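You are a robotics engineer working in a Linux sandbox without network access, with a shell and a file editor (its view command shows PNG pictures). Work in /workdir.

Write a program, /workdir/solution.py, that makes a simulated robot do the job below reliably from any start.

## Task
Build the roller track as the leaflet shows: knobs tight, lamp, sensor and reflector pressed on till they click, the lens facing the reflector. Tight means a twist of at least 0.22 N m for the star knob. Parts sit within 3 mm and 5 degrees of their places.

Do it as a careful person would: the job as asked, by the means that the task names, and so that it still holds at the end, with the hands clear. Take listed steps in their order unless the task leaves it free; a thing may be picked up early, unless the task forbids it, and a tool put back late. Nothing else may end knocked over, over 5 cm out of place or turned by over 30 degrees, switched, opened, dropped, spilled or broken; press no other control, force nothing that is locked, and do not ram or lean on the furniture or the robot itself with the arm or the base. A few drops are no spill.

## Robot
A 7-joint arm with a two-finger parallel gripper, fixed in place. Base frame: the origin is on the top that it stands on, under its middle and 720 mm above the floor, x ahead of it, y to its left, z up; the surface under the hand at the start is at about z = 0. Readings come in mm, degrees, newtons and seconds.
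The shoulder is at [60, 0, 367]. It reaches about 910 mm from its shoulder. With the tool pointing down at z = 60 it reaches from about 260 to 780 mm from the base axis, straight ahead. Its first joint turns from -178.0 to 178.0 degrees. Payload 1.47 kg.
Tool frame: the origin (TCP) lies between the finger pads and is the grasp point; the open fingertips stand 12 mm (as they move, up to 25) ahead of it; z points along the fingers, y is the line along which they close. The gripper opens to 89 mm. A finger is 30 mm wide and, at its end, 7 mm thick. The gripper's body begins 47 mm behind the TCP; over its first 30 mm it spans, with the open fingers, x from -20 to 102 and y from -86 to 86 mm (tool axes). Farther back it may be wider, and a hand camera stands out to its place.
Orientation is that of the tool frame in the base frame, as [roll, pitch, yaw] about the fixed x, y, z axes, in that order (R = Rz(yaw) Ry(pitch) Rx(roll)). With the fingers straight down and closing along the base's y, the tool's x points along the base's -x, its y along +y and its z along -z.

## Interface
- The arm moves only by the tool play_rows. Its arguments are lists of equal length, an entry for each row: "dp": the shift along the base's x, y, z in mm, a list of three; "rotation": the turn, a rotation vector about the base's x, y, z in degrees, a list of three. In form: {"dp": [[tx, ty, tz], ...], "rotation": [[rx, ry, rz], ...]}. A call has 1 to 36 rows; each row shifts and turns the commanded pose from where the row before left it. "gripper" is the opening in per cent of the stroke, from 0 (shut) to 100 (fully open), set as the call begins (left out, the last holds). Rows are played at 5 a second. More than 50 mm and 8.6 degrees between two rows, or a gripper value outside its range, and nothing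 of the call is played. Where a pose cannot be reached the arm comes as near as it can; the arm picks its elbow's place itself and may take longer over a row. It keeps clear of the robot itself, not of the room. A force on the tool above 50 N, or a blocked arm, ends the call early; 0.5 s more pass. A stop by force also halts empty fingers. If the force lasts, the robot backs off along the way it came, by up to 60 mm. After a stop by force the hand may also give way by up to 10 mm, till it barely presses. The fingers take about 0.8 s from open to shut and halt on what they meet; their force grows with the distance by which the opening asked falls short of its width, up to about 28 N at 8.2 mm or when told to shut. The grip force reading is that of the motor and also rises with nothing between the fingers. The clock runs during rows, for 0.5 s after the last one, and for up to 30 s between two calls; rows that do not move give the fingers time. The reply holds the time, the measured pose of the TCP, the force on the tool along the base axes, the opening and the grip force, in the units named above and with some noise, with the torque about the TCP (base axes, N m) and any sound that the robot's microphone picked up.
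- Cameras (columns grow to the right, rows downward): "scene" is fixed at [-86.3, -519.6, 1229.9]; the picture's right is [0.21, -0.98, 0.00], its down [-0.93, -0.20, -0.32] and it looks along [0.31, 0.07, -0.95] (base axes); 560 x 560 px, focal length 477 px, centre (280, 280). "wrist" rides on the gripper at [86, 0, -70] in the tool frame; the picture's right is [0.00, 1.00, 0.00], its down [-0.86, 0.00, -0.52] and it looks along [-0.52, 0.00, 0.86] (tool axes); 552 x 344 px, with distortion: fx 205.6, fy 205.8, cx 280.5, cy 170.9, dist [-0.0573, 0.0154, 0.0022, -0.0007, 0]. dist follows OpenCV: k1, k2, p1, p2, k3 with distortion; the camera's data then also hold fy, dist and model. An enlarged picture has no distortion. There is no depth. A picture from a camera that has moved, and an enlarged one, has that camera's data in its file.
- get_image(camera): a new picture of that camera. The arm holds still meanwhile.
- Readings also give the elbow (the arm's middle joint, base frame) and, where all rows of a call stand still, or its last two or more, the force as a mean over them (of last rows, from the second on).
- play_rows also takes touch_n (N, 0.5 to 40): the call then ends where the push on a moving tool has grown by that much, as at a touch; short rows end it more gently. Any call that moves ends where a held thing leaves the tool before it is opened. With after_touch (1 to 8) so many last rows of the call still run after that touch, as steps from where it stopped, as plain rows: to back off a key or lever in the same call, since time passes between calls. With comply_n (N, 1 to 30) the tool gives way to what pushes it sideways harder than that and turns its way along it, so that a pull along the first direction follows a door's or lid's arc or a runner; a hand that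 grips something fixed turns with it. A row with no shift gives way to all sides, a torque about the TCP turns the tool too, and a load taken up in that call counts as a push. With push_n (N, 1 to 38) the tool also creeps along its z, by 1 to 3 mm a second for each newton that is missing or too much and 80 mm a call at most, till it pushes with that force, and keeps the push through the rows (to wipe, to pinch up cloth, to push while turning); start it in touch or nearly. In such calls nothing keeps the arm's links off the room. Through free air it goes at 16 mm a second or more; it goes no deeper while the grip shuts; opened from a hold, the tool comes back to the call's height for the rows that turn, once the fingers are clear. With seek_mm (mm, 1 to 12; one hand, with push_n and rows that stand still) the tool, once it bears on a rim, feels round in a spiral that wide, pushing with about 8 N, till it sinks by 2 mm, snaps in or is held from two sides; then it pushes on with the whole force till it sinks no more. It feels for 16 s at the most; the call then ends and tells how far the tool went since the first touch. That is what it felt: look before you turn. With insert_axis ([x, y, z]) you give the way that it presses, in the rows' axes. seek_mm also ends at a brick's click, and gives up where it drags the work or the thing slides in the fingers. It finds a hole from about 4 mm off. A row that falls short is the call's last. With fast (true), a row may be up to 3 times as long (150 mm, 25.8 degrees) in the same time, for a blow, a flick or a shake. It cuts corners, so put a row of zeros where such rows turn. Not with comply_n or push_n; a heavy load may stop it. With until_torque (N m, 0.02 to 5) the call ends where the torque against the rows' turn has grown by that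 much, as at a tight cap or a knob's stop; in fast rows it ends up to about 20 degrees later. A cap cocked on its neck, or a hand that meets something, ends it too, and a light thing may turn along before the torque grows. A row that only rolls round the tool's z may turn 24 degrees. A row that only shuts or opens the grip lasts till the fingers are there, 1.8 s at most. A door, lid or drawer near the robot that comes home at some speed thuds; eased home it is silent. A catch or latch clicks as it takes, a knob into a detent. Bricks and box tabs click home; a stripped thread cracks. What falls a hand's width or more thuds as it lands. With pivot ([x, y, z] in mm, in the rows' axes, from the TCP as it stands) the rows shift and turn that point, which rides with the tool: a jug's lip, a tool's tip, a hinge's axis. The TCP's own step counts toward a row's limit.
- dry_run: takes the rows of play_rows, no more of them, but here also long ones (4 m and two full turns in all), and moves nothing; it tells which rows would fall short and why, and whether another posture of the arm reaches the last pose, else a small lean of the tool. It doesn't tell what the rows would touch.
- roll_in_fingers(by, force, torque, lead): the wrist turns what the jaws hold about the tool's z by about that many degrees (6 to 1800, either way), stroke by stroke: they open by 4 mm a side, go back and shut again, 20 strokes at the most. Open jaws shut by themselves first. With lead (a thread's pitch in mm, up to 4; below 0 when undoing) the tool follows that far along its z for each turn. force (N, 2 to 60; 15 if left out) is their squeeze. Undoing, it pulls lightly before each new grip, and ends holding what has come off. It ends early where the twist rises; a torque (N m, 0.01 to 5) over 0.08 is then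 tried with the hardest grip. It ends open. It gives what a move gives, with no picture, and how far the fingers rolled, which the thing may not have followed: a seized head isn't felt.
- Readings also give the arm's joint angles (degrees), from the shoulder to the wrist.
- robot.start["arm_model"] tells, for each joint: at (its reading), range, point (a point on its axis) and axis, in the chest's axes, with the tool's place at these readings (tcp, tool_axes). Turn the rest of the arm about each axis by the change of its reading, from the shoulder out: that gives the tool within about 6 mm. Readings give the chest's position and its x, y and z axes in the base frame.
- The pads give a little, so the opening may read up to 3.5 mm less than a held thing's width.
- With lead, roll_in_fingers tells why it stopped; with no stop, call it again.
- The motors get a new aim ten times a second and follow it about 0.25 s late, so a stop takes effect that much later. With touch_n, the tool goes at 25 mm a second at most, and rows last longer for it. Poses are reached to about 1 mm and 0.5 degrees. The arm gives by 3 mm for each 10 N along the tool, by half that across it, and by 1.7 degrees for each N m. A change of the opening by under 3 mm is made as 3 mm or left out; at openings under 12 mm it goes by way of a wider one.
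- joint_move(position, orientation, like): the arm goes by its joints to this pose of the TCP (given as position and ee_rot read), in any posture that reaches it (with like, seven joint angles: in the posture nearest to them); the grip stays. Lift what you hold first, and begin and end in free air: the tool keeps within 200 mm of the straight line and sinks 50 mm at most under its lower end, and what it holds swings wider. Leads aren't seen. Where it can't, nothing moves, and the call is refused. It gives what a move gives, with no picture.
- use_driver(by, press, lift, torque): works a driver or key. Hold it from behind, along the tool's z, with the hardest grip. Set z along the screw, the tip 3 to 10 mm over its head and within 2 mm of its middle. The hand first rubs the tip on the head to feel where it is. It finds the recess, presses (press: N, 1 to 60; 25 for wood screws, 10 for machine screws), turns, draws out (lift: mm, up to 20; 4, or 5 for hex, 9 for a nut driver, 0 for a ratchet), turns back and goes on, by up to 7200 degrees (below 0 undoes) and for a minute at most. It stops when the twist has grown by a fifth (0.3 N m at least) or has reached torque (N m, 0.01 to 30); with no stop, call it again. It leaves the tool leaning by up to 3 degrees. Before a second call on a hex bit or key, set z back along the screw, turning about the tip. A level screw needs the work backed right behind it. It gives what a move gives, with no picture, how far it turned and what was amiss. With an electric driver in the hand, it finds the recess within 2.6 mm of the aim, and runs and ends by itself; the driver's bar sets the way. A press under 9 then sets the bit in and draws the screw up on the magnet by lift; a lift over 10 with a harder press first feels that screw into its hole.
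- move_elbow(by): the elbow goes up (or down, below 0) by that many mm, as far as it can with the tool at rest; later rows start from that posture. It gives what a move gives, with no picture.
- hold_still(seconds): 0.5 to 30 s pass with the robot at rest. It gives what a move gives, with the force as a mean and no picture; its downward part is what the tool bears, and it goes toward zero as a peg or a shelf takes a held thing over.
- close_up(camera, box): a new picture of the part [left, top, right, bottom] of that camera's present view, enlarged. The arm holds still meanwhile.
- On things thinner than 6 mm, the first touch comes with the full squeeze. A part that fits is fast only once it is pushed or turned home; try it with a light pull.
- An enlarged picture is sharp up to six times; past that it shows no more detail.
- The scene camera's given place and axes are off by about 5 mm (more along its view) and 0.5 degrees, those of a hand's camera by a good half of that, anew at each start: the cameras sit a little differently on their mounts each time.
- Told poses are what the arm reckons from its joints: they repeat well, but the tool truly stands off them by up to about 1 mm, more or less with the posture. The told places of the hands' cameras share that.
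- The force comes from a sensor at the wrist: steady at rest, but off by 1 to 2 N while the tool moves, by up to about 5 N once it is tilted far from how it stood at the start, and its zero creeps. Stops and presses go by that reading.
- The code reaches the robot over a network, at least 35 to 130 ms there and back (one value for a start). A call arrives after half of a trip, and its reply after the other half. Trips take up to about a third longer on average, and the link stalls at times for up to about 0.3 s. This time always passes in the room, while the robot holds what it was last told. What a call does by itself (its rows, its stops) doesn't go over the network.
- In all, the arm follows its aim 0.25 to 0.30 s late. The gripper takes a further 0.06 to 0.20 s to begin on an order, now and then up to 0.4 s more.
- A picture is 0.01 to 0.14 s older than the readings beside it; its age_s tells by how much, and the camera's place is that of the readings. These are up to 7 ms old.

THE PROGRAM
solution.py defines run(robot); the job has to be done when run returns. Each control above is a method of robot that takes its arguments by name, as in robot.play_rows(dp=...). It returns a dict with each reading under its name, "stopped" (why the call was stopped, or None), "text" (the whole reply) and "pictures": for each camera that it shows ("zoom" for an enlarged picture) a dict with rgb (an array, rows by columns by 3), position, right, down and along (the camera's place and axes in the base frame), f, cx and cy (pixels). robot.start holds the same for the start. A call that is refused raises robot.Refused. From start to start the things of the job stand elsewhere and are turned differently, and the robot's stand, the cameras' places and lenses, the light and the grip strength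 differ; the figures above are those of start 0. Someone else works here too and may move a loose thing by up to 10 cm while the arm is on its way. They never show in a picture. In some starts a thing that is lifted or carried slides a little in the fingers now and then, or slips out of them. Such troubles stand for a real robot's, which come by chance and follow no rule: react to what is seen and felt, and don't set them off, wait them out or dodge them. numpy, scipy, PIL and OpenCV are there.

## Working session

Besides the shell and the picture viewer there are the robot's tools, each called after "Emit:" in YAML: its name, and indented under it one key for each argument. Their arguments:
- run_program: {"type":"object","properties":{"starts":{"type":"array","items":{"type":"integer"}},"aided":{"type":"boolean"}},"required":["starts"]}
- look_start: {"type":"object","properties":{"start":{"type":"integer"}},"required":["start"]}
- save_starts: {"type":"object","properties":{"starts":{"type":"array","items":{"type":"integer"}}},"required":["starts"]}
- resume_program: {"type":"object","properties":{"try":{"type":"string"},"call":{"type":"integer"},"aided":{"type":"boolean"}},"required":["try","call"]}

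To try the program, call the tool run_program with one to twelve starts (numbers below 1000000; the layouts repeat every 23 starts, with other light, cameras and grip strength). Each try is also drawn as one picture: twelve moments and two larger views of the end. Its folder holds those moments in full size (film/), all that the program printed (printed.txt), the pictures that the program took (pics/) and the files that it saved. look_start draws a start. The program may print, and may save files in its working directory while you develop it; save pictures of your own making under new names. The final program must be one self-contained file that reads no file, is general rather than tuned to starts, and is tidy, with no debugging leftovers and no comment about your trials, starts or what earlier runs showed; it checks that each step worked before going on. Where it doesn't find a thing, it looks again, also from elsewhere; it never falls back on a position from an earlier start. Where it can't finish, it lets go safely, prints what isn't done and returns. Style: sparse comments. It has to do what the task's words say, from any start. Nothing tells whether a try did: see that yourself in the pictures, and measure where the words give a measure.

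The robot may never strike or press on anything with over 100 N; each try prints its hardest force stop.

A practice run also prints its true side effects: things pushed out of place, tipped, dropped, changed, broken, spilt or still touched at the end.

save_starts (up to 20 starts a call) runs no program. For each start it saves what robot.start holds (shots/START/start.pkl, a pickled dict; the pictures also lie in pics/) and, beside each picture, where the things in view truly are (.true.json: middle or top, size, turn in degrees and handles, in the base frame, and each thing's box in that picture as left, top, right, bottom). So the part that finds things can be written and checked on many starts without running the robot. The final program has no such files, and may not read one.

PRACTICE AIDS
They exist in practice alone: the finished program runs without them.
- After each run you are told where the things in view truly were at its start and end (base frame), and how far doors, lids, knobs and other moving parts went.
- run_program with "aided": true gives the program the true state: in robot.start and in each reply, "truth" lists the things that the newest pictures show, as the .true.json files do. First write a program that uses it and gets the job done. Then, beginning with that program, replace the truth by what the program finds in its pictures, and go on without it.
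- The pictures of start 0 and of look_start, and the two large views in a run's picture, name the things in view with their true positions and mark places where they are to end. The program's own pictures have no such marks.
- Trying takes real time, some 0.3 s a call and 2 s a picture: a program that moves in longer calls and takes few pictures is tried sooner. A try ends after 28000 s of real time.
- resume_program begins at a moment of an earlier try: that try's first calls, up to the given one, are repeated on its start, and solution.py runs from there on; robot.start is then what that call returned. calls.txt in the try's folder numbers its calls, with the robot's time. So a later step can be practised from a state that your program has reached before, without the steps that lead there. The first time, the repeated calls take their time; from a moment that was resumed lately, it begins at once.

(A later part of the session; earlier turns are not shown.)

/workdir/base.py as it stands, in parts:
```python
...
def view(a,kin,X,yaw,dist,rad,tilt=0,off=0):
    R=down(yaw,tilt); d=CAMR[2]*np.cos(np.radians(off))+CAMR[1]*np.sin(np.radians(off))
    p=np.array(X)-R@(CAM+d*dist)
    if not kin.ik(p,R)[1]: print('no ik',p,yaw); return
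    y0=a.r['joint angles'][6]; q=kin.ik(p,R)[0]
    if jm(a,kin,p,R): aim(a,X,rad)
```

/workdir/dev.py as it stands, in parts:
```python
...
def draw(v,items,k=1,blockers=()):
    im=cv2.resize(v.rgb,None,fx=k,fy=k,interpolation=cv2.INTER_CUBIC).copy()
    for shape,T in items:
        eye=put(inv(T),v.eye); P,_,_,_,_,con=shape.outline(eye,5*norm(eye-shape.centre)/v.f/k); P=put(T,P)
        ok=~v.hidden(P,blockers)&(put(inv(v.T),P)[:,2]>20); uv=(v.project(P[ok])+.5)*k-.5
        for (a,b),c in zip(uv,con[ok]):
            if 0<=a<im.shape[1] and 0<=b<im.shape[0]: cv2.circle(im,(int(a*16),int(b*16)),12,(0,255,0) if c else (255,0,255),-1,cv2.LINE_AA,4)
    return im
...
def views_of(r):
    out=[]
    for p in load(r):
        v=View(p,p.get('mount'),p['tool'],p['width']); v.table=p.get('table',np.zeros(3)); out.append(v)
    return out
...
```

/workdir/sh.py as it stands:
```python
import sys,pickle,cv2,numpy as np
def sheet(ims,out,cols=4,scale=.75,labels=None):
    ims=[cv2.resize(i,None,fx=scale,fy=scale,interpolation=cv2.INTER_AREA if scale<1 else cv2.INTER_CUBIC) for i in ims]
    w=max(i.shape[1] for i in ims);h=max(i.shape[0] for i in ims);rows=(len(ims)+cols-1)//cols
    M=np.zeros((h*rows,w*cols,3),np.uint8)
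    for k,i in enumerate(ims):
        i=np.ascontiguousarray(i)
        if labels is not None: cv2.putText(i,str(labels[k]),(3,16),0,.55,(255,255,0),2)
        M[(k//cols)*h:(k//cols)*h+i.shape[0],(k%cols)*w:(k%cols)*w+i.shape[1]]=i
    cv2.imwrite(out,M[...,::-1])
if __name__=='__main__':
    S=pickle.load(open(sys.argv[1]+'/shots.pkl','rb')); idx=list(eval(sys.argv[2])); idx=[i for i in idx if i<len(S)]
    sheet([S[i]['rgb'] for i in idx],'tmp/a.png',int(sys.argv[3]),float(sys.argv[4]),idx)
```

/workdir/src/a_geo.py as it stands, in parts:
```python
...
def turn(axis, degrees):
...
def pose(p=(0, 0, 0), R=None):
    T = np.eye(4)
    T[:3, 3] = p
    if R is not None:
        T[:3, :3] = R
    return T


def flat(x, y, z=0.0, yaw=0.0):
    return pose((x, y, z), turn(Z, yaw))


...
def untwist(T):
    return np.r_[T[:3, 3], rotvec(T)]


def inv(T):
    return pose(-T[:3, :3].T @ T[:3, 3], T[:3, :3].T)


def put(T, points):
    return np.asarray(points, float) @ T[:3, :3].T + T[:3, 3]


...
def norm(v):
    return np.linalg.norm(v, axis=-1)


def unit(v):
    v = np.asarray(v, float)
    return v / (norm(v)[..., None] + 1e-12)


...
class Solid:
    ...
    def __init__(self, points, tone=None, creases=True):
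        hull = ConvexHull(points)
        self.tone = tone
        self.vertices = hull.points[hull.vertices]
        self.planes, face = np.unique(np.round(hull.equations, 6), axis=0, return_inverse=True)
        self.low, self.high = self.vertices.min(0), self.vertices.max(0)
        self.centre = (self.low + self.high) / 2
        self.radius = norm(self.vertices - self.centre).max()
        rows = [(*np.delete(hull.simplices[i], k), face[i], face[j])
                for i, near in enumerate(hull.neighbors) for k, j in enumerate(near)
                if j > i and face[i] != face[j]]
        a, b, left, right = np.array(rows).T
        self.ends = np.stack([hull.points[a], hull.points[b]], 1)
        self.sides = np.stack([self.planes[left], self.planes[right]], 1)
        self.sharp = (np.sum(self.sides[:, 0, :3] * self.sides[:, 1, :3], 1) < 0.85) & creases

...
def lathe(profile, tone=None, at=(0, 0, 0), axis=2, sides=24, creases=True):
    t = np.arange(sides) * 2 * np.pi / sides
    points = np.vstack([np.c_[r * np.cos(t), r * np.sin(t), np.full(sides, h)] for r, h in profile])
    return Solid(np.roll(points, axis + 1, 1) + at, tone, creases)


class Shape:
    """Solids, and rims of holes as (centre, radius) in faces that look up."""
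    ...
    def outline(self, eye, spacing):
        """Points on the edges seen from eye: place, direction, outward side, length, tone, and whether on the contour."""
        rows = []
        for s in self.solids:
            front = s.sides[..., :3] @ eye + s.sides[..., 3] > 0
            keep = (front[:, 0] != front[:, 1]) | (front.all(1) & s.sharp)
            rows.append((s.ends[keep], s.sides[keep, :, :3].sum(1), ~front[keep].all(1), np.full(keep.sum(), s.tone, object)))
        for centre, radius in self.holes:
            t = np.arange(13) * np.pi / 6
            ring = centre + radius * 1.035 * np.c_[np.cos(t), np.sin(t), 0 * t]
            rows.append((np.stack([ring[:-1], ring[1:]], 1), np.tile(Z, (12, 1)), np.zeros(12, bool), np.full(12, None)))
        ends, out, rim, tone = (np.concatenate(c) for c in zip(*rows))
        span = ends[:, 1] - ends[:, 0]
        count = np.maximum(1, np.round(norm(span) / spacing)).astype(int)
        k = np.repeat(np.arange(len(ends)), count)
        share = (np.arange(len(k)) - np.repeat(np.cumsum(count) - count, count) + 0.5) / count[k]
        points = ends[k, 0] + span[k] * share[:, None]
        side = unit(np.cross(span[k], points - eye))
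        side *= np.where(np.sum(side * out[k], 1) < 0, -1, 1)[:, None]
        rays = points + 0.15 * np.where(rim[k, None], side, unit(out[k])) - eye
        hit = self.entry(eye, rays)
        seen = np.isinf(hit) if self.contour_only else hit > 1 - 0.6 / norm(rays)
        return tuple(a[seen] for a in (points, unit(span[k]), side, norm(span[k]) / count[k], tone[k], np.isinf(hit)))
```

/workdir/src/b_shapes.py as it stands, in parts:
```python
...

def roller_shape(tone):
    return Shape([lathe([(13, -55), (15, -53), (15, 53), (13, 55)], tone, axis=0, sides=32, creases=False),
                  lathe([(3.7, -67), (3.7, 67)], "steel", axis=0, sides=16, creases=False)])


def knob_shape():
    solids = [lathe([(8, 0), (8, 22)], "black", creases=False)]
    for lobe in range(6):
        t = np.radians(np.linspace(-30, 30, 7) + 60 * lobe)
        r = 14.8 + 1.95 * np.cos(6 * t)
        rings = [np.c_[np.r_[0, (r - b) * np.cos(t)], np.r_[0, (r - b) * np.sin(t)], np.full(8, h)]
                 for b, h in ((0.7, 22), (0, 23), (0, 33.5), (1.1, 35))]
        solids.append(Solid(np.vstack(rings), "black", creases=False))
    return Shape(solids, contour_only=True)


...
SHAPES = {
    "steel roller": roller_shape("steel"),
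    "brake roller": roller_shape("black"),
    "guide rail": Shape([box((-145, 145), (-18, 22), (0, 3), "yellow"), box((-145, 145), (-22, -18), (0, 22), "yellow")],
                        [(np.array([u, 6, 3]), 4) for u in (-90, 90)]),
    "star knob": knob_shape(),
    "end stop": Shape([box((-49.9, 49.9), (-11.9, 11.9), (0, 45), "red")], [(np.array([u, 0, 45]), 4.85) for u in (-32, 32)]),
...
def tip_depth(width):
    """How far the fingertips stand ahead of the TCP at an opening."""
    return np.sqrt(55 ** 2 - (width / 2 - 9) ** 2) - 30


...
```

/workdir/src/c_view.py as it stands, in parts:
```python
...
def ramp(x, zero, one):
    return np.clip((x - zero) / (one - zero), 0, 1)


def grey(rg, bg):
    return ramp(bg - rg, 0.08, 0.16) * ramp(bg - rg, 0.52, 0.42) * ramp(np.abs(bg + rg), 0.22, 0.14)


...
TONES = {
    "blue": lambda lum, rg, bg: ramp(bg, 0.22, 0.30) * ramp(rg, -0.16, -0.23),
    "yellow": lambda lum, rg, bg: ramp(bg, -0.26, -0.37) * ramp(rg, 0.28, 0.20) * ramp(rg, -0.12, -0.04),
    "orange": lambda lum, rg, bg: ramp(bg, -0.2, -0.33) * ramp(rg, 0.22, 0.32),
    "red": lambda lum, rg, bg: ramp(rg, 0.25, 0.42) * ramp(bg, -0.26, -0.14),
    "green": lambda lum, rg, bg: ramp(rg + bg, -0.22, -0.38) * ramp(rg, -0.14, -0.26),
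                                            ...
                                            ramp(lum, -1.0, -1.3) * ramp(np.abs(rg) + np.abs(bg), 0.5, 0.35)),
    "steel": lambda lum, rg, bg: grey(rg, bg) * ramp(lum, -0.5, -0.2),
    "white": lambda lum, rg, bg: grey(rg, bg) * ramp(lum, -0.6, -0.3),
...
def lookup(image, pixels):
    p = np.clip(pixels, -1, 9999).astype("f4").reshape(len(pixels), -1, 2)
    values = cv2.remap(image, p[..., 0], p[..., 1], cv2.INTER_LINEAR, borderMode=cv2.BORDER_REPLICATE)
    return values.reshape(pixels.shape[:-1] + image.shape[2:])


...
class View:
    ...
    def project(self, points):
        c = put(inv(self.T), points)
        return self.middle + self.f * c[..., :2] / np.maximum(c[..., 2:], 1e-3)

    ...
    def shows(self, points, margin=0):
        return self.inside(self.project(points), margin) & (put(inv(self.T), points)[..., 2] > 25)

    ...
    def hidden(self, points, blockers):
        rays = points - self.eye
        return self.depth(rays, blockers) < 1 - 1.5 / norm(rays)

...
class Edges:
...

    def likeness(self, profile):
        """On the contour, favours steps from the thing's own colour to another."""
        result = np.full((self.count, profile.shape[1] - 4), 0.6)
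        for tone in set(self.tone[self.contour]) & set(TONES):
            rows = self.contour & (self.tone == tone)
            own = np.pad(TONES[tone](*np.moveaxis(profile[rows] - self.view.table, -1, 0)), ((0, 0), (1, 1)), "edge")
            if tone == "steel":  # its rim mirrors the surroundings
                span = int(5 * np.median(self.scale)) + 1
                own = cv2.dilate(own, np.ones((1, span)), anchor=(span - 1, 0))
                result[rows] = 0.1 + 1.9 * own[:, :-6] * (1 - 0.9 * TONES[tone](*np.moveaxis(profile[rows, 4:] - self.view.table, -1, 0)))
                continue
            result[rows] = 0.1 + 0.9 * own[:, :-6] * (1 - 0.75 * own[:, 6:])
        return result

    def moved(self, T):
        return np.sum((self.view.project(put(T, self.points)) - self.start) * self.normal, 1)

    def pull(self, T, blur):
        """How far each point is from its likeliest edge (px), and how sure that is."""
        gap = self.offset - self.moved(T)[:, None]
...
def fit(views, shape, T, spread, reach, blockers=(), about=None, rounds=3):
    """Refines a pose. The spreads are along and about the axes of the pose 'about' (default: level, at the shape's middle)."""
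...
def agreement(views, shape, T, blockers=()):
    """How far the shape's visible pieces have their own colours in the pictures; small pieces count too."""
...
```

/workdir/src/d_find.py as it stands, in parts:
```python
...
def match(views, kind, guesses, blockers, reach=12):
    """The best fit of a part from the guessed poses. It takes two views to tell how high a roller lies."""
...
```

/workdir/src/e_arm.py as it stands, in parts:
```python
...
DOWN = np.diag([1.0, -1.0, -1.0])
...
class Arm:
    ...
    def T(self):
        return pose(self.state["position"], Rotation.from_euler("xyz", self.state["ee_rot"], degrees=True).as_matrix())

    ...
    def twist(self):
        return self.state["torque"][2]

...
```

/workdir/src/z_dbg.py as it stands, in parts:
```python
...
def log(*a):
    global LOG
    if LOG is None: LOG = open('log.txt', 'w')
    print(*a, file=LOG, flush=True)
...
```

View /workdir/tmp/a.png

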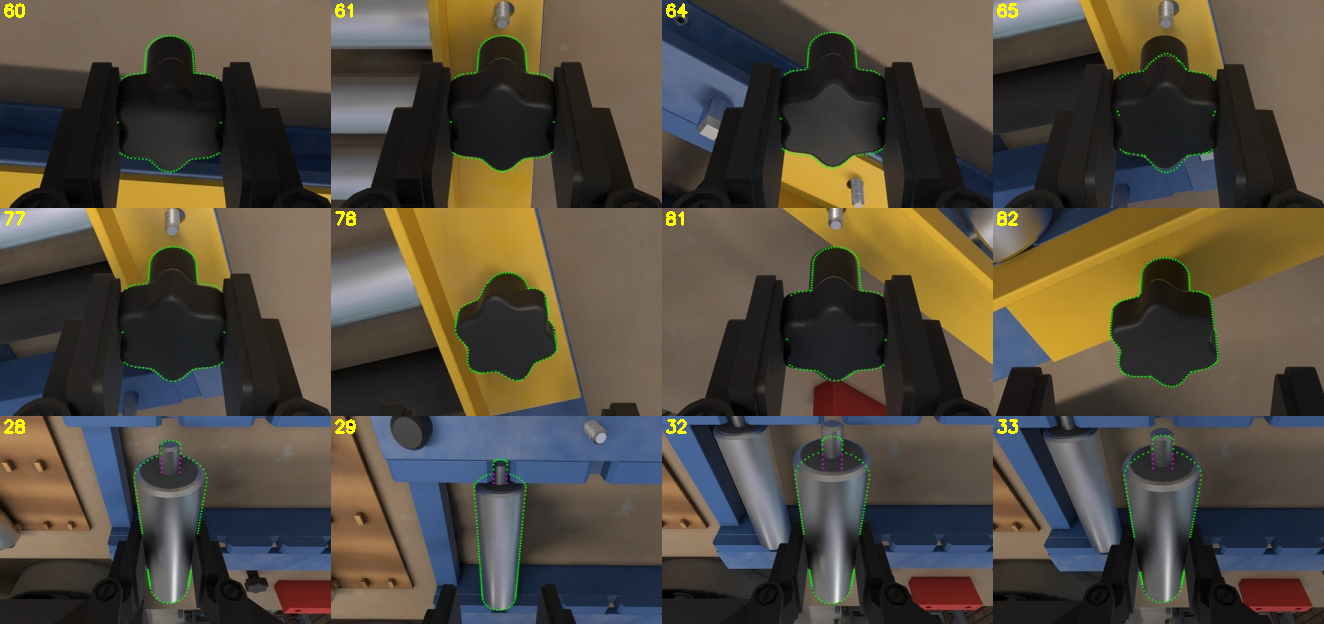

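```bash
cd /workdir && grep -n "picture\|sight\|in hand\|confirm" runs/014_start7/log.txt | sed -n '25,75p' | cut -c1-110 | grep -A1 picture | grep -v '^--' | paste - - | cut -c1-150 | head -30; cat > t19.py <<'EOF'
from dev import *
V=views_of('014_start7')
ims=[V[i].rgb for i in (30,31,32,26,27,28)]
print([i.shape for i in ims])
sheet([cv2.resize(i,None,fx=1,fy=1) for i in ims],'tmp/a.png',3,0.8,[30,31,32,26,27,28])
EOF
python3 t19.py
```

```text
89:    # picture 24	90:  sight end stop [ 284.1 -387.3   22.5] moved [-0.3  0.6  0.   0.   0.   0.1] score 0.99
98:    # picture 25	99:  in hand end stop change [-0.4  0.9 -0.5] score 0.57
109:    # picture 26	110:  sight steel roller [243.8 -28.1  19.6] moved [-1.1 -1.2 -0.  -0.   0.   0.1] score 0.59
118:    # picture 27	119:  in hand steel roller change [ 0.2 -0.9 -0.9] score 0.46
123:    # picture 28	124:  in hand steel roller change [ 1.  -2.   1.7] score 0.28
133:    # picture 29	134:  confirm steel roller off [-0.9  0.7  0.   0.   0.   0.1] quality 0.60 tones 0.63
139:    # picture 30	140:  sight steel roller [235.8  34.   19.4] moved [-2.9 -1.   0.3 -0.   0.  -0.1] score 0.60
148:    # picture 31	149:  in hand steel roller change [-0.3  0.5 -5.1] score 0.44
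153:    # picture 32	154:  in hand steel roller change [ 2.  -1.4  0.2] score 0.51
164:    # picture 33	165:  in hand steel roller change [ 3.4 -2.   1.6] score 0.44
174:    # picture 34	175:  confirm steel roller off [2.2 0.9 0.  0.  0.  0. ] quality 0.59 tones 0.61
180:    # picture 35	181:  sight steel roller [399.1  34.5  20.6] moved [-2.6 -1.4  0.1  0.  -0.   0.1] score 0.67
189:    # picture 36	190:  in hand steel roller change [ 0.3  3.  -5.1] score 0.49
194:    # picture 37	195:  in hand steel roller change [ 0.2  0.5 -0.9] score 0.47
204:    # picture 38	205:  confirm steel roller off [ 1.2  0.4  0.   0.   0.  -0.4] quality 0.67 tones 0.76
211:    # picture 39	212:  sight steel roller [242.9  96.2  20.9] moved [-0.5 -0.7  0.   0.   0.   0.4] score 0.55
220:    # picture 40	221:  in hand steel roller change [ 0.1  1.9 -4.6] score 0.40
225:    # picture 41	226:  in hand steel roller change [ 0.3 -1.   1. ] score 0.39
235:    # picture 42	236:  confirm steel roller off [ 1.5 -0.1  0.   0.   0.  -0.1] quality 0.69 tones 0.71
241:    # picture 43	242:  sight steel roller [400.4  96.5  22.3] moved [-1.5 -1.   0.  -0.   0.  -0.6] score 0.57
250:    # picture 44	
[(347, 552, 3), (347, 552, 3), (347, 552, 3), (347, 552, 3), (347, 552, 3), (347, 552, 3)]
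```

View /workdir/tmp/a.png

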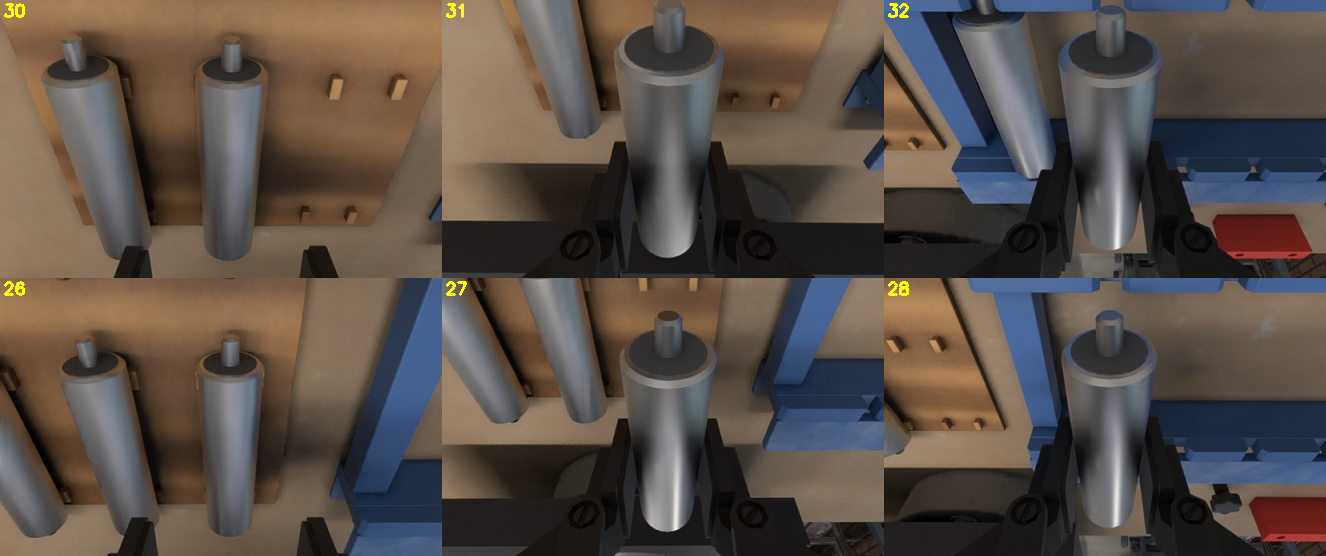

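```bash
cd /workdir && cat > t19.py <<'EOF'
from dev import *
V=views_of('014_start7')
ims=[cv2.resize(V[i].rgb[:180,130:420],None,fx=2,fy=2,interpolation=cv2.INTER_CUBIC) for i in (47,48,49,50,27,34)]
sheet(ims,'tmp/a.png',3,0.75,[47,48,49,50,27,34])
EOF
python3 t19.py
```

```text
(no output)
```

View /workdir/tmp/a.png

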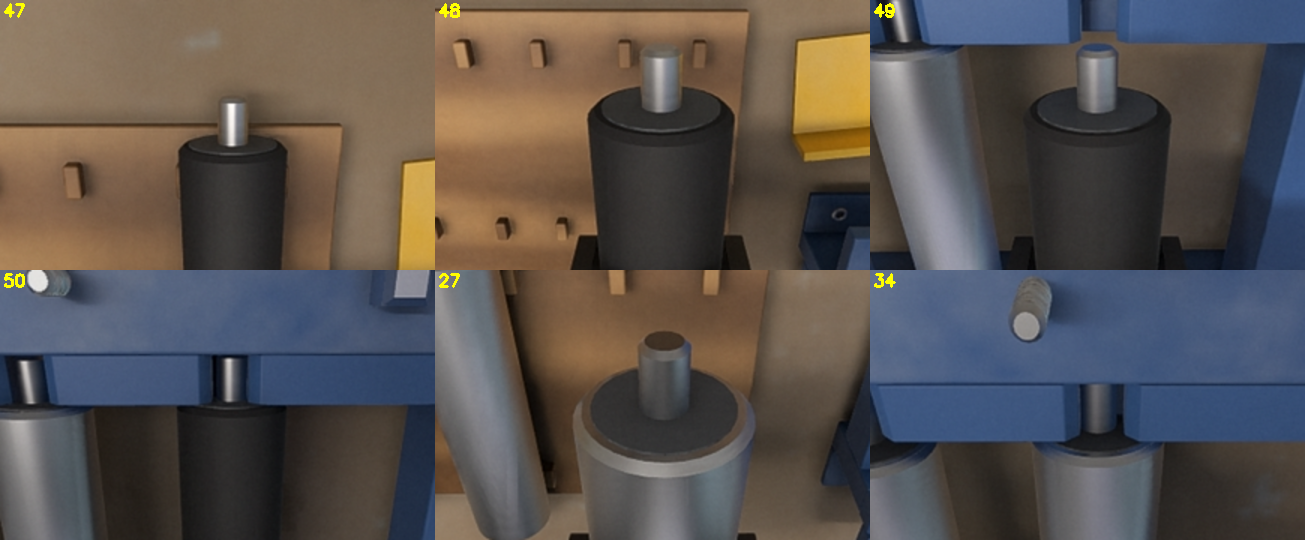

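```bash
cd /workdir && cat t13.py | head -60; grep -c . t14.py
```

```text
from dev import *
import sys
out=pickle.load(open('tmp/parts.pkl','rb')); ims=[]
for kind in sys.argv[1].split(','):
    for k,v,T,b in out[kind][:4]:
        T=match([v],kind,[T],b,4).T
        ims.append(crop(v,[(SHAPES[kind],T)],put(T,SHAPES[kind].centre),int(sys.argv[2]),400))
sheet(ims,'tmp/a.png',4,1.0)
59
```

```bash
cd /workdir && cat > t20.py <<'EOF'
from dev import *
import dev
dev.log=lambda *a:None
V=views_of('014_start7')
def shape(tone,L=54.5,c=1.5,rd=12,D=55,A=67,ra=4,e=0.8):
    return Shape([lathe([(15-c, -L), (15, -L+c), (15, L-c), (15-c, L)], tone, axis=0, sides=32, creases=False),
       lathe([(rd,-D),(rd,D)],'cap',axis=0,sides=32),
       lathe([(ra-e,-A),(ra, -A+e), (ra, A-e),(ra-e,A)], "steel", axis=0, sides=16, creases=False)])
from scipy.optimize import minimize
def grad(v):
    g=cv2.GaussianBlur(np.log(v.rgb.astype('f4')+10),(0,0),1.0)
    return np.dstack([cv2.Sobel(g,-1,1,0),cv2.Sobel(g,-1,0,1)])/8
def score(v,G,sh,T):
    eye=put(inv(T),v.eye); P,al,side,ln,tone,con=sh.outline(eye,1.0); W=put(T,P)
    ok=v.shows(W,3)&~v.hidden(W,[])
    W=W[ok]; p=v.project(W); t=v.project(W+.1*al[ok]@T[:3,:3].T)-p; w=norm(t)*ln[ok]; t=unit(t); n=t[:,::-1]*[1,-1]
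    gx=lookup(np.ascontiguousarray(G[...,:3]),p); gy=lookup(np.ascontiguousarray(G[...,3:]),p)
    return np.sum(w*np.sqrt(norm(gx*n[:,:1]+gy*n[:,1:])))
ims=[]
for i in (48,49):
    v=V[i]; G=grad(v)
    T0=v.tool@pose((0,0,tip_depth(30)-11),DOWN)
    def f(x): return -score(v,G,shape('black',54.5+x[4],1.5+x[5]/2,12+x[6]/2,55+x[4]+x[7]/2,67+x[8],4+x[9]/4),T0@twist([x[0],x[1],x[2],0,x[3],0]))
    best=None
    for x0 in (0,-1.5,1.5):
        x=np.zeros(10); x[0]=x0
        r=minimize(f,x,method='Nelder-Mead',options=dict(initial_simplex=x+np.vstack([np.zeros(10),np.eye(10)*.8]),maxfev=700))
        print(i,round(r.fun,1),r.x)
        if best is None or r.fun<best.fun: best=r
    x=best.x; ims.append(draw(v,[(shape('black',54.5+x[4],1.5+x[5]/2,12+x[6]/2,55+x[4]+x[7]/2,67+x[8],4+x[9]/4),T0@twist([x[0],x[1],x[2],0,x[3],0]))],2.5)[:,400:1000])
sheet(ims,'tmp/a.png',2,1.0)
EOF
OMP_NUM_THREADS=1 timeout 500 python3 t20.py
```

```text
48 -43.9 [-0.3   0.76 -0.92 -0.15  0.14  0.13  0.53 -0.43  1.15 -0.21]
48 -44.2 [-0.83  0.76 -1.23 -0.45  0.55 -0.36  0.67 -0.21  0.66 -0.1 ]
48 -44.9 [ 0.19  0.77 -1.    0.59 -0.51 -0.15  2.5  -0.37  0.82 -0.65]
49 -36.7 [-0.22  0.95 -0.43 -0.64  0.25  0.23  0.51 -0.13 -0.46  0.07]
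49 -37.1 [-0.82  0.88 -1.11 -0.44  0.4  -0.68  1.08  0.14 -0.   -0.08]
49 -37.0 [ 0.65  0.98  0.08 -0.1  -0.37  0.76  1.49 -0.39  1.23 -1.58]
```

View /workdir/tmp/a.png

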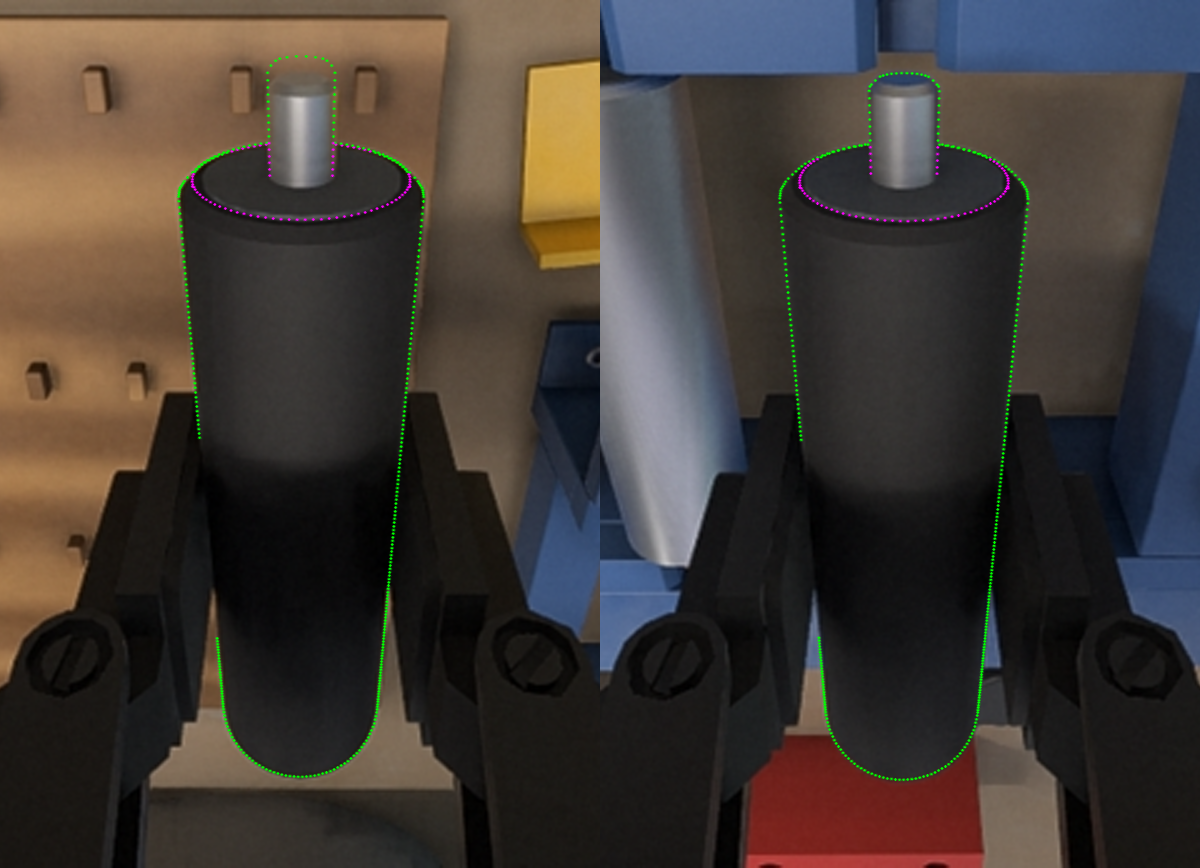

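```bash
cd /workdir && python3 - <<'EOF'
import re
p='src/a_geo.py'; s=open(p).read()
s=s.replace('''            rows.append((s.ends[keep], s.sides[keep, :, :3].sum(1), ~front[keep].all(1), np.full(keep.sum(), s.tone, object)))''',
'''            rows.append((s.ends[keep], s.sides[keep, :, :3].sum(1), np.tile(s.centre, (keep.sum(), 1)), ~front[keep].all(1),
                         np.full(keep.sum(), s.tone, object)))''')
s=s.replace('''            rows.append((np.stack([ring[:-1], ring[1:]], 1), np.tile(Z, (12, 1)), np.zeros(12, bool), np.full(12, None)))
        ends, out, rim, tone = (''','''            rows.append((np.stack([ring[:-1], ring[1:]], 1), np.tile(Z, (12, 1)), np.tile(centre, (12, 1)), np.zeros(12, bool),
                         np.full(12, None)))
        ends, out, inner, rim, tone = (''')
s=s.replace("side *= np.where(np.sum(side * out[k], 1) < 0, -1, 1)[:, None]","side *= np.where(np.sum(side * (points - inner[k]), 1) < 0, -1, 1)[:, None]")
s=s.replace("self.centre = (self.low + self.high) / 2\n        self.radius = norm(self.vertices - self.centre).max()\n        rows","self.centre = self.vertices.mean(0)\n        self.radius = norm(self.vertices - self.centre).max()\n        rows")
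open(p,'w').write(s)
p='src/b_shapes.py'; s=open(p).read()
a=s.index('def roller_shape'); b=s.index('def knob_shape')
s=s[:a]+'''def roller_shape(tone):
    caps = [lathe([(12.25, end * 54.9), (12.25, end * 55.3)], "cap", axis=0) for end in (1, -1) if tone == "steel"]
    return Shape([lathe([(13.3, -54.9), (15, -53.3), (15, 53.3), (13.3, 54.9)], tone, axis=0, sides=32, creases=False),
                  lathe([(3.2, -67), (4, -66.2), (4, 66.2), (3.2, 67)], "steel", axis=0, sides=16, creases=False), *caps])


'''+s[b:]
open(p,'w').write(s)
p='src/c_view.py'; s=open(p).read()
s=s.replace('''    "steel": lambda''','''    "cap": lambda lum, rg, bg: grey(rg, bg) * ramp(lum, 0.1, -0.15),
    "steel": lambda''')
a=s.index('    def likeness'); b=s.index('    def moved')
s=s[:a]+'''    def likeness(self, profile):
        """On the contour and round a roller's cap, favours steps from the thing's own colour to another."""
        result = np.full((self.count, profile.shape[1] - 4), 0.6)
        for tone in set(self.tone) & set(TONES):
            rows = (self.tone == tone) & (self.contour | (tone == "cap"))
            if not rows.any():
                continue
            own = np.pad(TONES[tone](*np.moveaxis(profile[rows] - self.view.table, -1, 0)), ((0, 0), (1, 1)), "edge")
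            if tone == "cap":
                result[rows] = 0.02 + 3 * own[:, :-6] * ramp(profile[rows, 4:, 0] - profile[rows, :-4, 0], 0.03, 0.15)
            elif tone == "steel":  # its rim mirrors the surroundings
                span = int(5 * np.median(self.scale)) + 1
                inward = cv2.dilate(own, np.ones((1, span)), anchor=(span - 1, 0))
                result[rows] = 0.1 + 1.9 * inward[:, :-6] * (1 - 0.9 * own[:, 5:-1])
            else:
                result[rows] = 0.1 + 0.9 * own[:, :-6] * (1 - 0.75 * own[:, 6:])
        return result

'''+s[b:]
open(p,'w').write(s)
EOF
cat > t21.py <<'EOF'
from dev import *
import dev
dev.log=lambda *a:None
V=views_of('014_start7'); sh=SHAPES['steel roller']; ims=[]
tray={26:(245,-29),30:(245,33),35:(401,33),39:(245,95),43:(401,95)}
for i,(x,y) in tray.items():
    out=[]
    for dx,dz in ((-8,-1.5),(-4,-1),(0,0),(4,1),(8,0)):
        t=match([V[i]],'steel roller',[flat(x+dx,y+1,20.5+dz,0)],[],7); out.append(f'{(t.centre-[x,y,20.5]).round(1)} {t.score:.2f}')
    print(i,' | '.join(out))
for i,tilt in ((27,12),(28,12),(31,12),(32,12),(33,12),(36,0),(37,0),(40,6),(41,6),(44,0),(45,0)):
    v=V[i]; out=[]
    T0=v.tool@pose((0,0,tip_depth(30)-11))@pose(R=turn(Y,tilt*np.sign(1)))@pose(R=DOWN)
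    if abs(T0[2,0])>.1: T0=v.tool@pose((0,0,tip_depth(30)-11))@pose(R=turn(Y,-tilt))@pose(R=DOWN)
    about=pose(T0[:3,3],v.tool[:3,:3])
    for dx in (-6,0,6):
        T=about@pose((dx,0,0))@inv(about)@T0
        f,q,_=fit([v],sh,T,[6,.7,4,0,5,.5],10,about=about); out.append(f'{untwist(inv(about)@f@inv(T0)@about)[[0,1,2,4]].round(1)} {q:.2f} {agreement([v],sh,f):.2f}')
        if dx==0: ims.append(draw(v,[(sh,f)])[:,150:400])
    print(i,' | '.join(out))
sheet(ims,'tmp/a.png',6,0.9)
EOF
OMP_NUM_THREADS=1 python3 t21.py
```

```text
26 [-0.9  0.9 -1.5] 0.60 | [-0.7  0.9 -1. ] 0.58 | [-0.2  0.9  0. ] 0.63 | [0.3 1.  1. ] 0.65 | [-0.2  1.   0. ] 0.62
30 [-0.9  1.  -1.5] 0.60 | [-0.8  1.  -1. ] 0.58 | [-0.3  1.1  0. ] 0.64 | [0.2 1.1 1. ] 0.66 | [-0.3  1.1  0. ] 0.65
35 [-0.4  1.4 -1.5] 0.55 | [-0.3  1.4 -1. ] 0.54 | [-0.1  1.4  0. ] 0.54 | [0.2 1.5 1. ] 0.61 | [-0.1  1.5  0. ] 0.56
39 [-0.2  1.1 -1.5] 0.57 | [-0.1  1.1 -1. ] 0.57 | [0.3 1.2 0. ] 0.59 | [0.7 1.2 1. ] 0.56 | [0.3 1.2 0. ] 0.58
43 [-0.5  1.5 -1.5] 0.59 | [-0.5  1.5 -1. ] 0.58 | [-0.2  1.5  0. ] 0.62 | [0.  1.5 1. ] 0.56 | [-0.2  1.5  0. ] 0.59
27 [ 1.  -0.5  3.7 -0.4] 0.80 0.81 | [ 1.  -0.5  3.7 -0.4] 0.80 0.81 | [ 1.  -0.5  3.7 -0.4] 0.80 0.81
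28 [ 1.2 -0.8  3.5 -0.1] 0.79 0.81 | [ 1.2 -0.8  3.5 -0.1] 0.79 0.81 | [ 1.2 -0.8  3.5 -0.1] 0.79 0.81
31 [-6.7 -0.1  8.1  3.1] 0.36 0.61 | [ 7.7 -0.4  2.8 -0.4] 0.89 0.80 | [ 7.7 -0.4  2.8 -0.4] 0.88 0.80
32 [-6.9 -0.2  7.9  3.3] 0.33 0.56 | [ 7.6 -0.4  2.9 -0.4] 0.82 0.81 | [ 7.6 -0.4  2.9 -0.4] 0.82 0.81
33 [-0.3 -1.4  1.5 -6.4] 0.46 0.74 | [ 7.6 -0.4  2.2  1.9] 0.83 0.77 | [ 7.6 -0.4  2.2  1.9] 0.81 0.77
36 [ 1.6 -0.8  3.  -0.4] 0.80 0.80 | [ 1.6 -0.8  3.1 -0.5] 0.80 0.80 | [ 1.6 -0.8  3.  -0.4] 0.80 0.80
37 [ 1.9 -1.   2.7 -0.1] 0.78 0.81 | [ 1.9 -0.9  2.7 -0.2] 0.77 0.81 | [ 1.9 -0.9  2.7 -0.1] 0.76 0.81
40 [ 1.4 -0.9  2.5 -0.2] 0.85 0.80 | [ 1.4 -0.9  2.5 -0.2] 0.85 0.80 | [ 1.4 -0.9  2.5 -0.2] 0.85 0.80
41 [ 1.6 -0.6  2.3 -0. ] 0.85 0.82 | [ 1.6 -0.6  2.3 -0. ] 0.85 0.82 | [ 1.6 -0.6  2.3 -0. ] 0.85 0.82
44 [ 0.3 -0.6  2.  -0.8] 0.82 0.77 | [ 0.3 -0.6  2.  -0.8] 0.81 0.77 | [ 0.3 -0.6  2.  -0.8] 0.81 0.77
45 [ 0.6 -0.7  1.1 -0.2] 0.75 0.76 | [ 0.6 -0.7  1.1 -0.1] 0.81 0.76 | [ 0.6 -0.7  1.1 -0.1] 0.82 0.76
```

View /workdir/tmp/a.png

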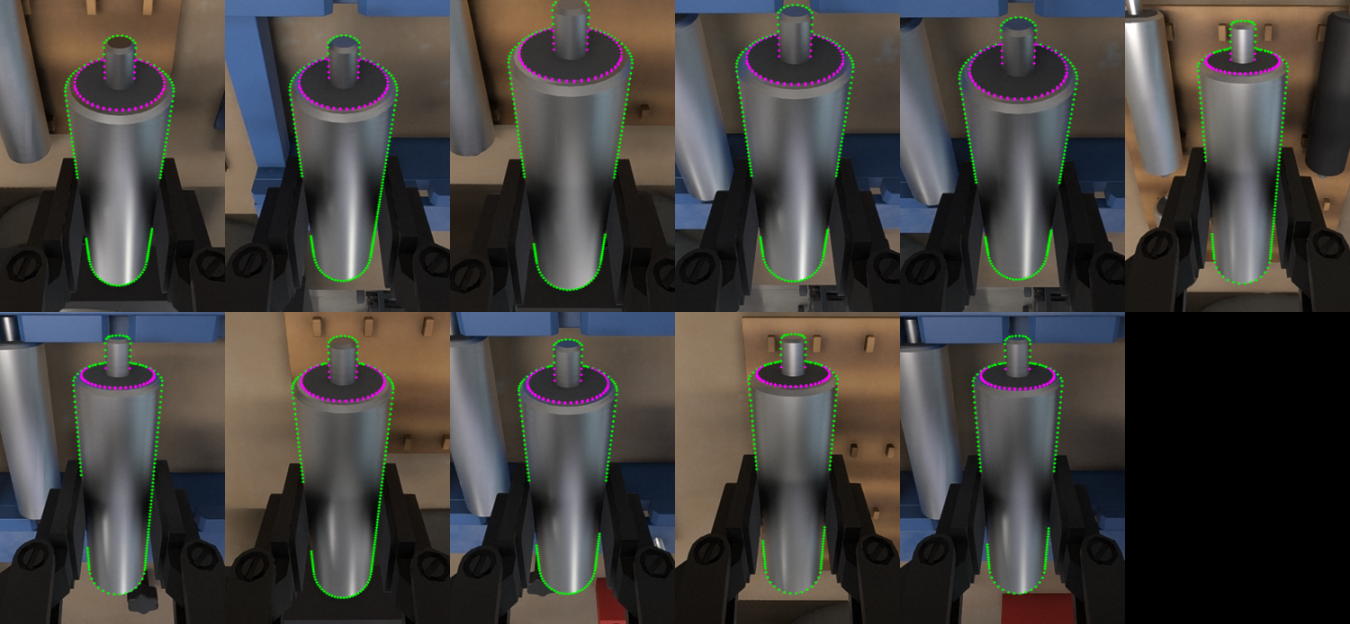

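```bash
cd /workdir && cat > t21.py <<'EOF'
from dev import *
import dev
dev.log=lambda *a:None
V=views_of('014_start7'); ims=[]
def shape(rd,D,A=67):
    caps = [lathe([(rd, end * (D-.4)), (rd, end * D)], "cap", axis=0) for end in (1, -1)]
    return Shape([lathe([(13.3, -54.9), (15, -53.3), (15, 53.3), (13.3, 54.9)], 'steel', axis=0, sides=32, creases=False),
                  lathe([(3.2, -A), (4, -A+.8), (4, A-.8), (3.2, A)], "steel", axis=0, sides=16, creases=False), *caps])
tray={26:(245,-29),30:(245,33),35:(401,33),39:(245,95),43:(401,95)}
for rd,D in ((12.25,55.3),(12,55.3),(11.8,55.3),(12,55.6),(11.8,55.8)):
  sh=shape(rd,D); out=[]
  for i,(x,y) in tray.items():
    T=flat(x,y+1,21,0); f,q,_=fit([V[i]],sh,T,[6,6,4,0,5,5],4); out.append(f'{untwist(inv(T)@f)[[0,2,4]].round(1)} {q:.2f}')
  print(rd,D,' | '.join(out)); out=[]
  for i,tilt in ((28,12),(32,12),(37,0),(41,6),(45,0)):
    v=V[i]
    T0=v.tool@pose((0,0,tip_depth(30)-11))@pose(R=turn(Y,tilt*np.sign(1)))@pose(R=DOWN)
    if abs(T0[2,0])>.1: T0=v.tool@pose((0,0,tip_depth(30)-11))@pose(R=turn(Y,-tilt))@pose(R=DOWN)
    about=pose(T0[:3,3],v.tool[:3,:3])
    T=about@pose((6*(i==32),0,0))@inv(about)@T0
    f,q,_=fit([v],sh,T,[6,.7,4,0,5,.5],10,about=about); out.append(f'{untwist(inv(about)@f@inv(T0)@about)[[0,2,4]].round(1)} {q:.2f}')
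  print('     ',' | '.join(out))
EOF
OMP_NUM_THREADS=1 python3 t21.py
```

```text
12.25 55.3 [-0.2 -0.3  0.4] 0.75 | [-0.1  0.2  0.3] 0.80 | [0.1 0.  0. ] 0.70 | [ 0.2 -0.3  0.4] 0.70 | [-0.1  0.2  0.1] 0.71
      [ 1.2  3.5 -0.1] 0.79 | [ 7.6  2.9 -0.4] 0.82 | [ 1.9  2.7 -0.2] 0.77 | [ 1.6  2.3 -0. ] 0.85 | [ 0.6  1.1 -0.1] 0.81
12 55.3 [0.  0.1 0.1] 0.78 | [ 0.2  0.6 -0. ] 0.78 | [ 0.2  0.3 -0.2] 0.71 | [0.4 0.1 0.1] 0.71 | [-0.   0.3 -0.1] 0.68
      [1.4 3.2 0.2] 0.78 | [ 7.7  2.7 -0.1] 0.82 | [2.  2.5 0.1] 0.75 | [1.8 2.1 0.2] 0.84 | [0.7 0.9 0.1] 0.79
11.8 55.3 [ 0.3  0.5 -0.2] 0.80 | [ 0.4  0.9 -0.3] 0.77 | [ 0.3  0.5 -0.4] 0.73 | [ 0.5  0.4 -0.1] 0.70 | [ 0.   0.4 -0.2] 0.68
      [1.6 3.  0.4] 0.79 | [7.9 2.4 0.1] 0.80 | [2.1 2.4 0.2] 0.74 | [1.9 1.8 0.4] 0.84 | [0.7 0.8 0.2] 0.78
12 55.6 [-0.1  0.2 -0.1] 0.77 | [ 0.   0.6 -0.2] 0.77 | [-0.1 -0.  -0.1] 0.75 | [ 0.1  0.  -0. ] 0.72 | [-0.2  0.   0. ] 0.74
      [1.2 3.2 0.3] 0.80 | [ 7.5  2.7 -0. ] 0.83 | [1.9 2.4 0.3] 0.79 | [1.6 2.  0.3] 0.86 | [0.5 0.9 0.2] 0.82
11.8 55.8 [ 0.1  0.6 -0.5] 0.79 | [ 0.1  0.9 -0.6] 0.79 | [-0.   0.4 -0.5] 0.73 | [ 0.1  0.3 -0.4] 0.74 | [-0.2  0.4 -0.4] 0.75
      [1.3 3.  0.6] 0.80 | [7.6 2.5 0.2] 0.83 | [1.8 2.2 0.6] 0.78 | [1.7 1.7 0.6] 0.86 | [0.4 0.8 0.3] 0.81
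```

```bash
cd /workdir && sed -i 's/lathe(\[(12.25, end \* 54.9), (12.25, end \* 55.3)\]/lathe([(12, end * 54.9), (12, end * 55.6)]/' src/b_shapes.py && cat > t22.py <<'EOF'
from dev import *
import dev
dev.log=lambda *a:None
V=views_of('014_start7'); sh=SHAPES['star knob']
for i in (60,61,64,65,76,77,80,81):
    v=V[i]; T=v.tool@pose((0,0,46.67),DOWN); about=pose(put(T,(0,0,28)),v.tool[:3,:3]); out=[]
    for spread,reach in (([2,0,0,0,0,0],3),([2,.8,0,0,0,0],3),([2,.8,1.5,0,0,0],3),([6,.8,6,0,10,0],10),([4,.8,4,0,6,0],5)):
        f,q,_=fit([v],sh,T,spread,reach,about=about); out.append(f'{untwist(inv(about)@f@inv(T)@about)[[0,1,2,4]].round(1)} {q:.2f} {agreement([v],sh,f):.2f}')
    print(i,' | '.join(out))
EOF
OMP_NUM_THREADS=1 python3 t22.py
```

```text
60 [-0. -0.  0. -0.] 0.74 0.95 | [-0.   0.6  0.  -0. ] 0.90 0.95 | [-1.1  0.5  1.1 -0. ] 0.92 0.96 | [-1.4  0.6  1.4  0.4] 0.91 0.97 | [-1.2  0.5  1.3  0.3] 0.92 0.96
61 [ 0.7 -0.  -0.  -0. ] 0.75 0.80 | [ 0.7 -0.   0.  -0. ] 0.75 0.80 | [-0.6 -0.   1.4 -0. ] 0.76 0.81 | [ -4.3   0.2   5.3 -18.6] 0.63 0.89 | [-0.9 -0.   1.5  0.8] 0.74 0.81
64 [0.8 0.  0.  0. ] 0.97 0.96 | [0.9 0.1 0.  0. ] 1.00 0.96 | [-0.8  0.1  1.9  0. ] 1.00 0.98 | [-1.2  0.1  2.2  0.5] 1.00 0.98 | [-1.   0.1  2.   0.4] 1.00 0.98
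65 [ 2.1 -0.   0.  -0. ] 0.51 0.78 | [ 2.1 -0.6  0.  -0. ] 0.57 0.78 | [-0.1 -0.5  2.2 -0. ] 0.74 0.79 | [ -2.7  -0.2   5.2 -12.1] 0.60 0.84 | [-0.3 -0.5  2.3  0.5] 0.73 0.79
76 [1. 0. 0. 0.] 0.76 0.91 | [ 0.9 -0.6  0.   0. ] 0.87 0.91 | [-0.  -0.6  1.   0. ] 0.92 0.92 | [-0.4 -0.6  1.2  1.1] 0.93 0.92 | [-0.4 -0.6  1.2  1.1] 0.93 0.92
77 [ 1.  0. -0. -0.] 0.57 0.76 | [ 1.  -0.1 -0.  -0. ] 0.56 0.76 | [-0.1 -0.2  1.  -0. ] 0.58 0.77 | [ -3.7   0.    4.9 -18.8] 0.54 0.85 | [-0.3 -0.1  1.1  1.3] 0.56 0.77
80 [ 0.9  0.   0.  -0. ] 0.57 0.92 | [ 1.1 -0.5  0.  -0. ] 0.76 0.92 | [ 2.3 -0.6 -1.2 -0. ] 0.81 0.91 | [-2.  -0.5  1.4  7. ] 0.89 0.94 | [-2.  -0.5  1.4  7. ] 0.92 0.94
81 [1. 0. 0. 0.] 0.37 0.83 | [ 1.1 -0.9  0.   0. ] 0.56 0.83 | [-3.8 -0.5  3.8  0. ] 0.65 0.87 | [-1.6 -0.7  1.4  7.1] 0.73 0.83 | [-1.6 -0.7  1.3  7.1] 0.75 0.83
```

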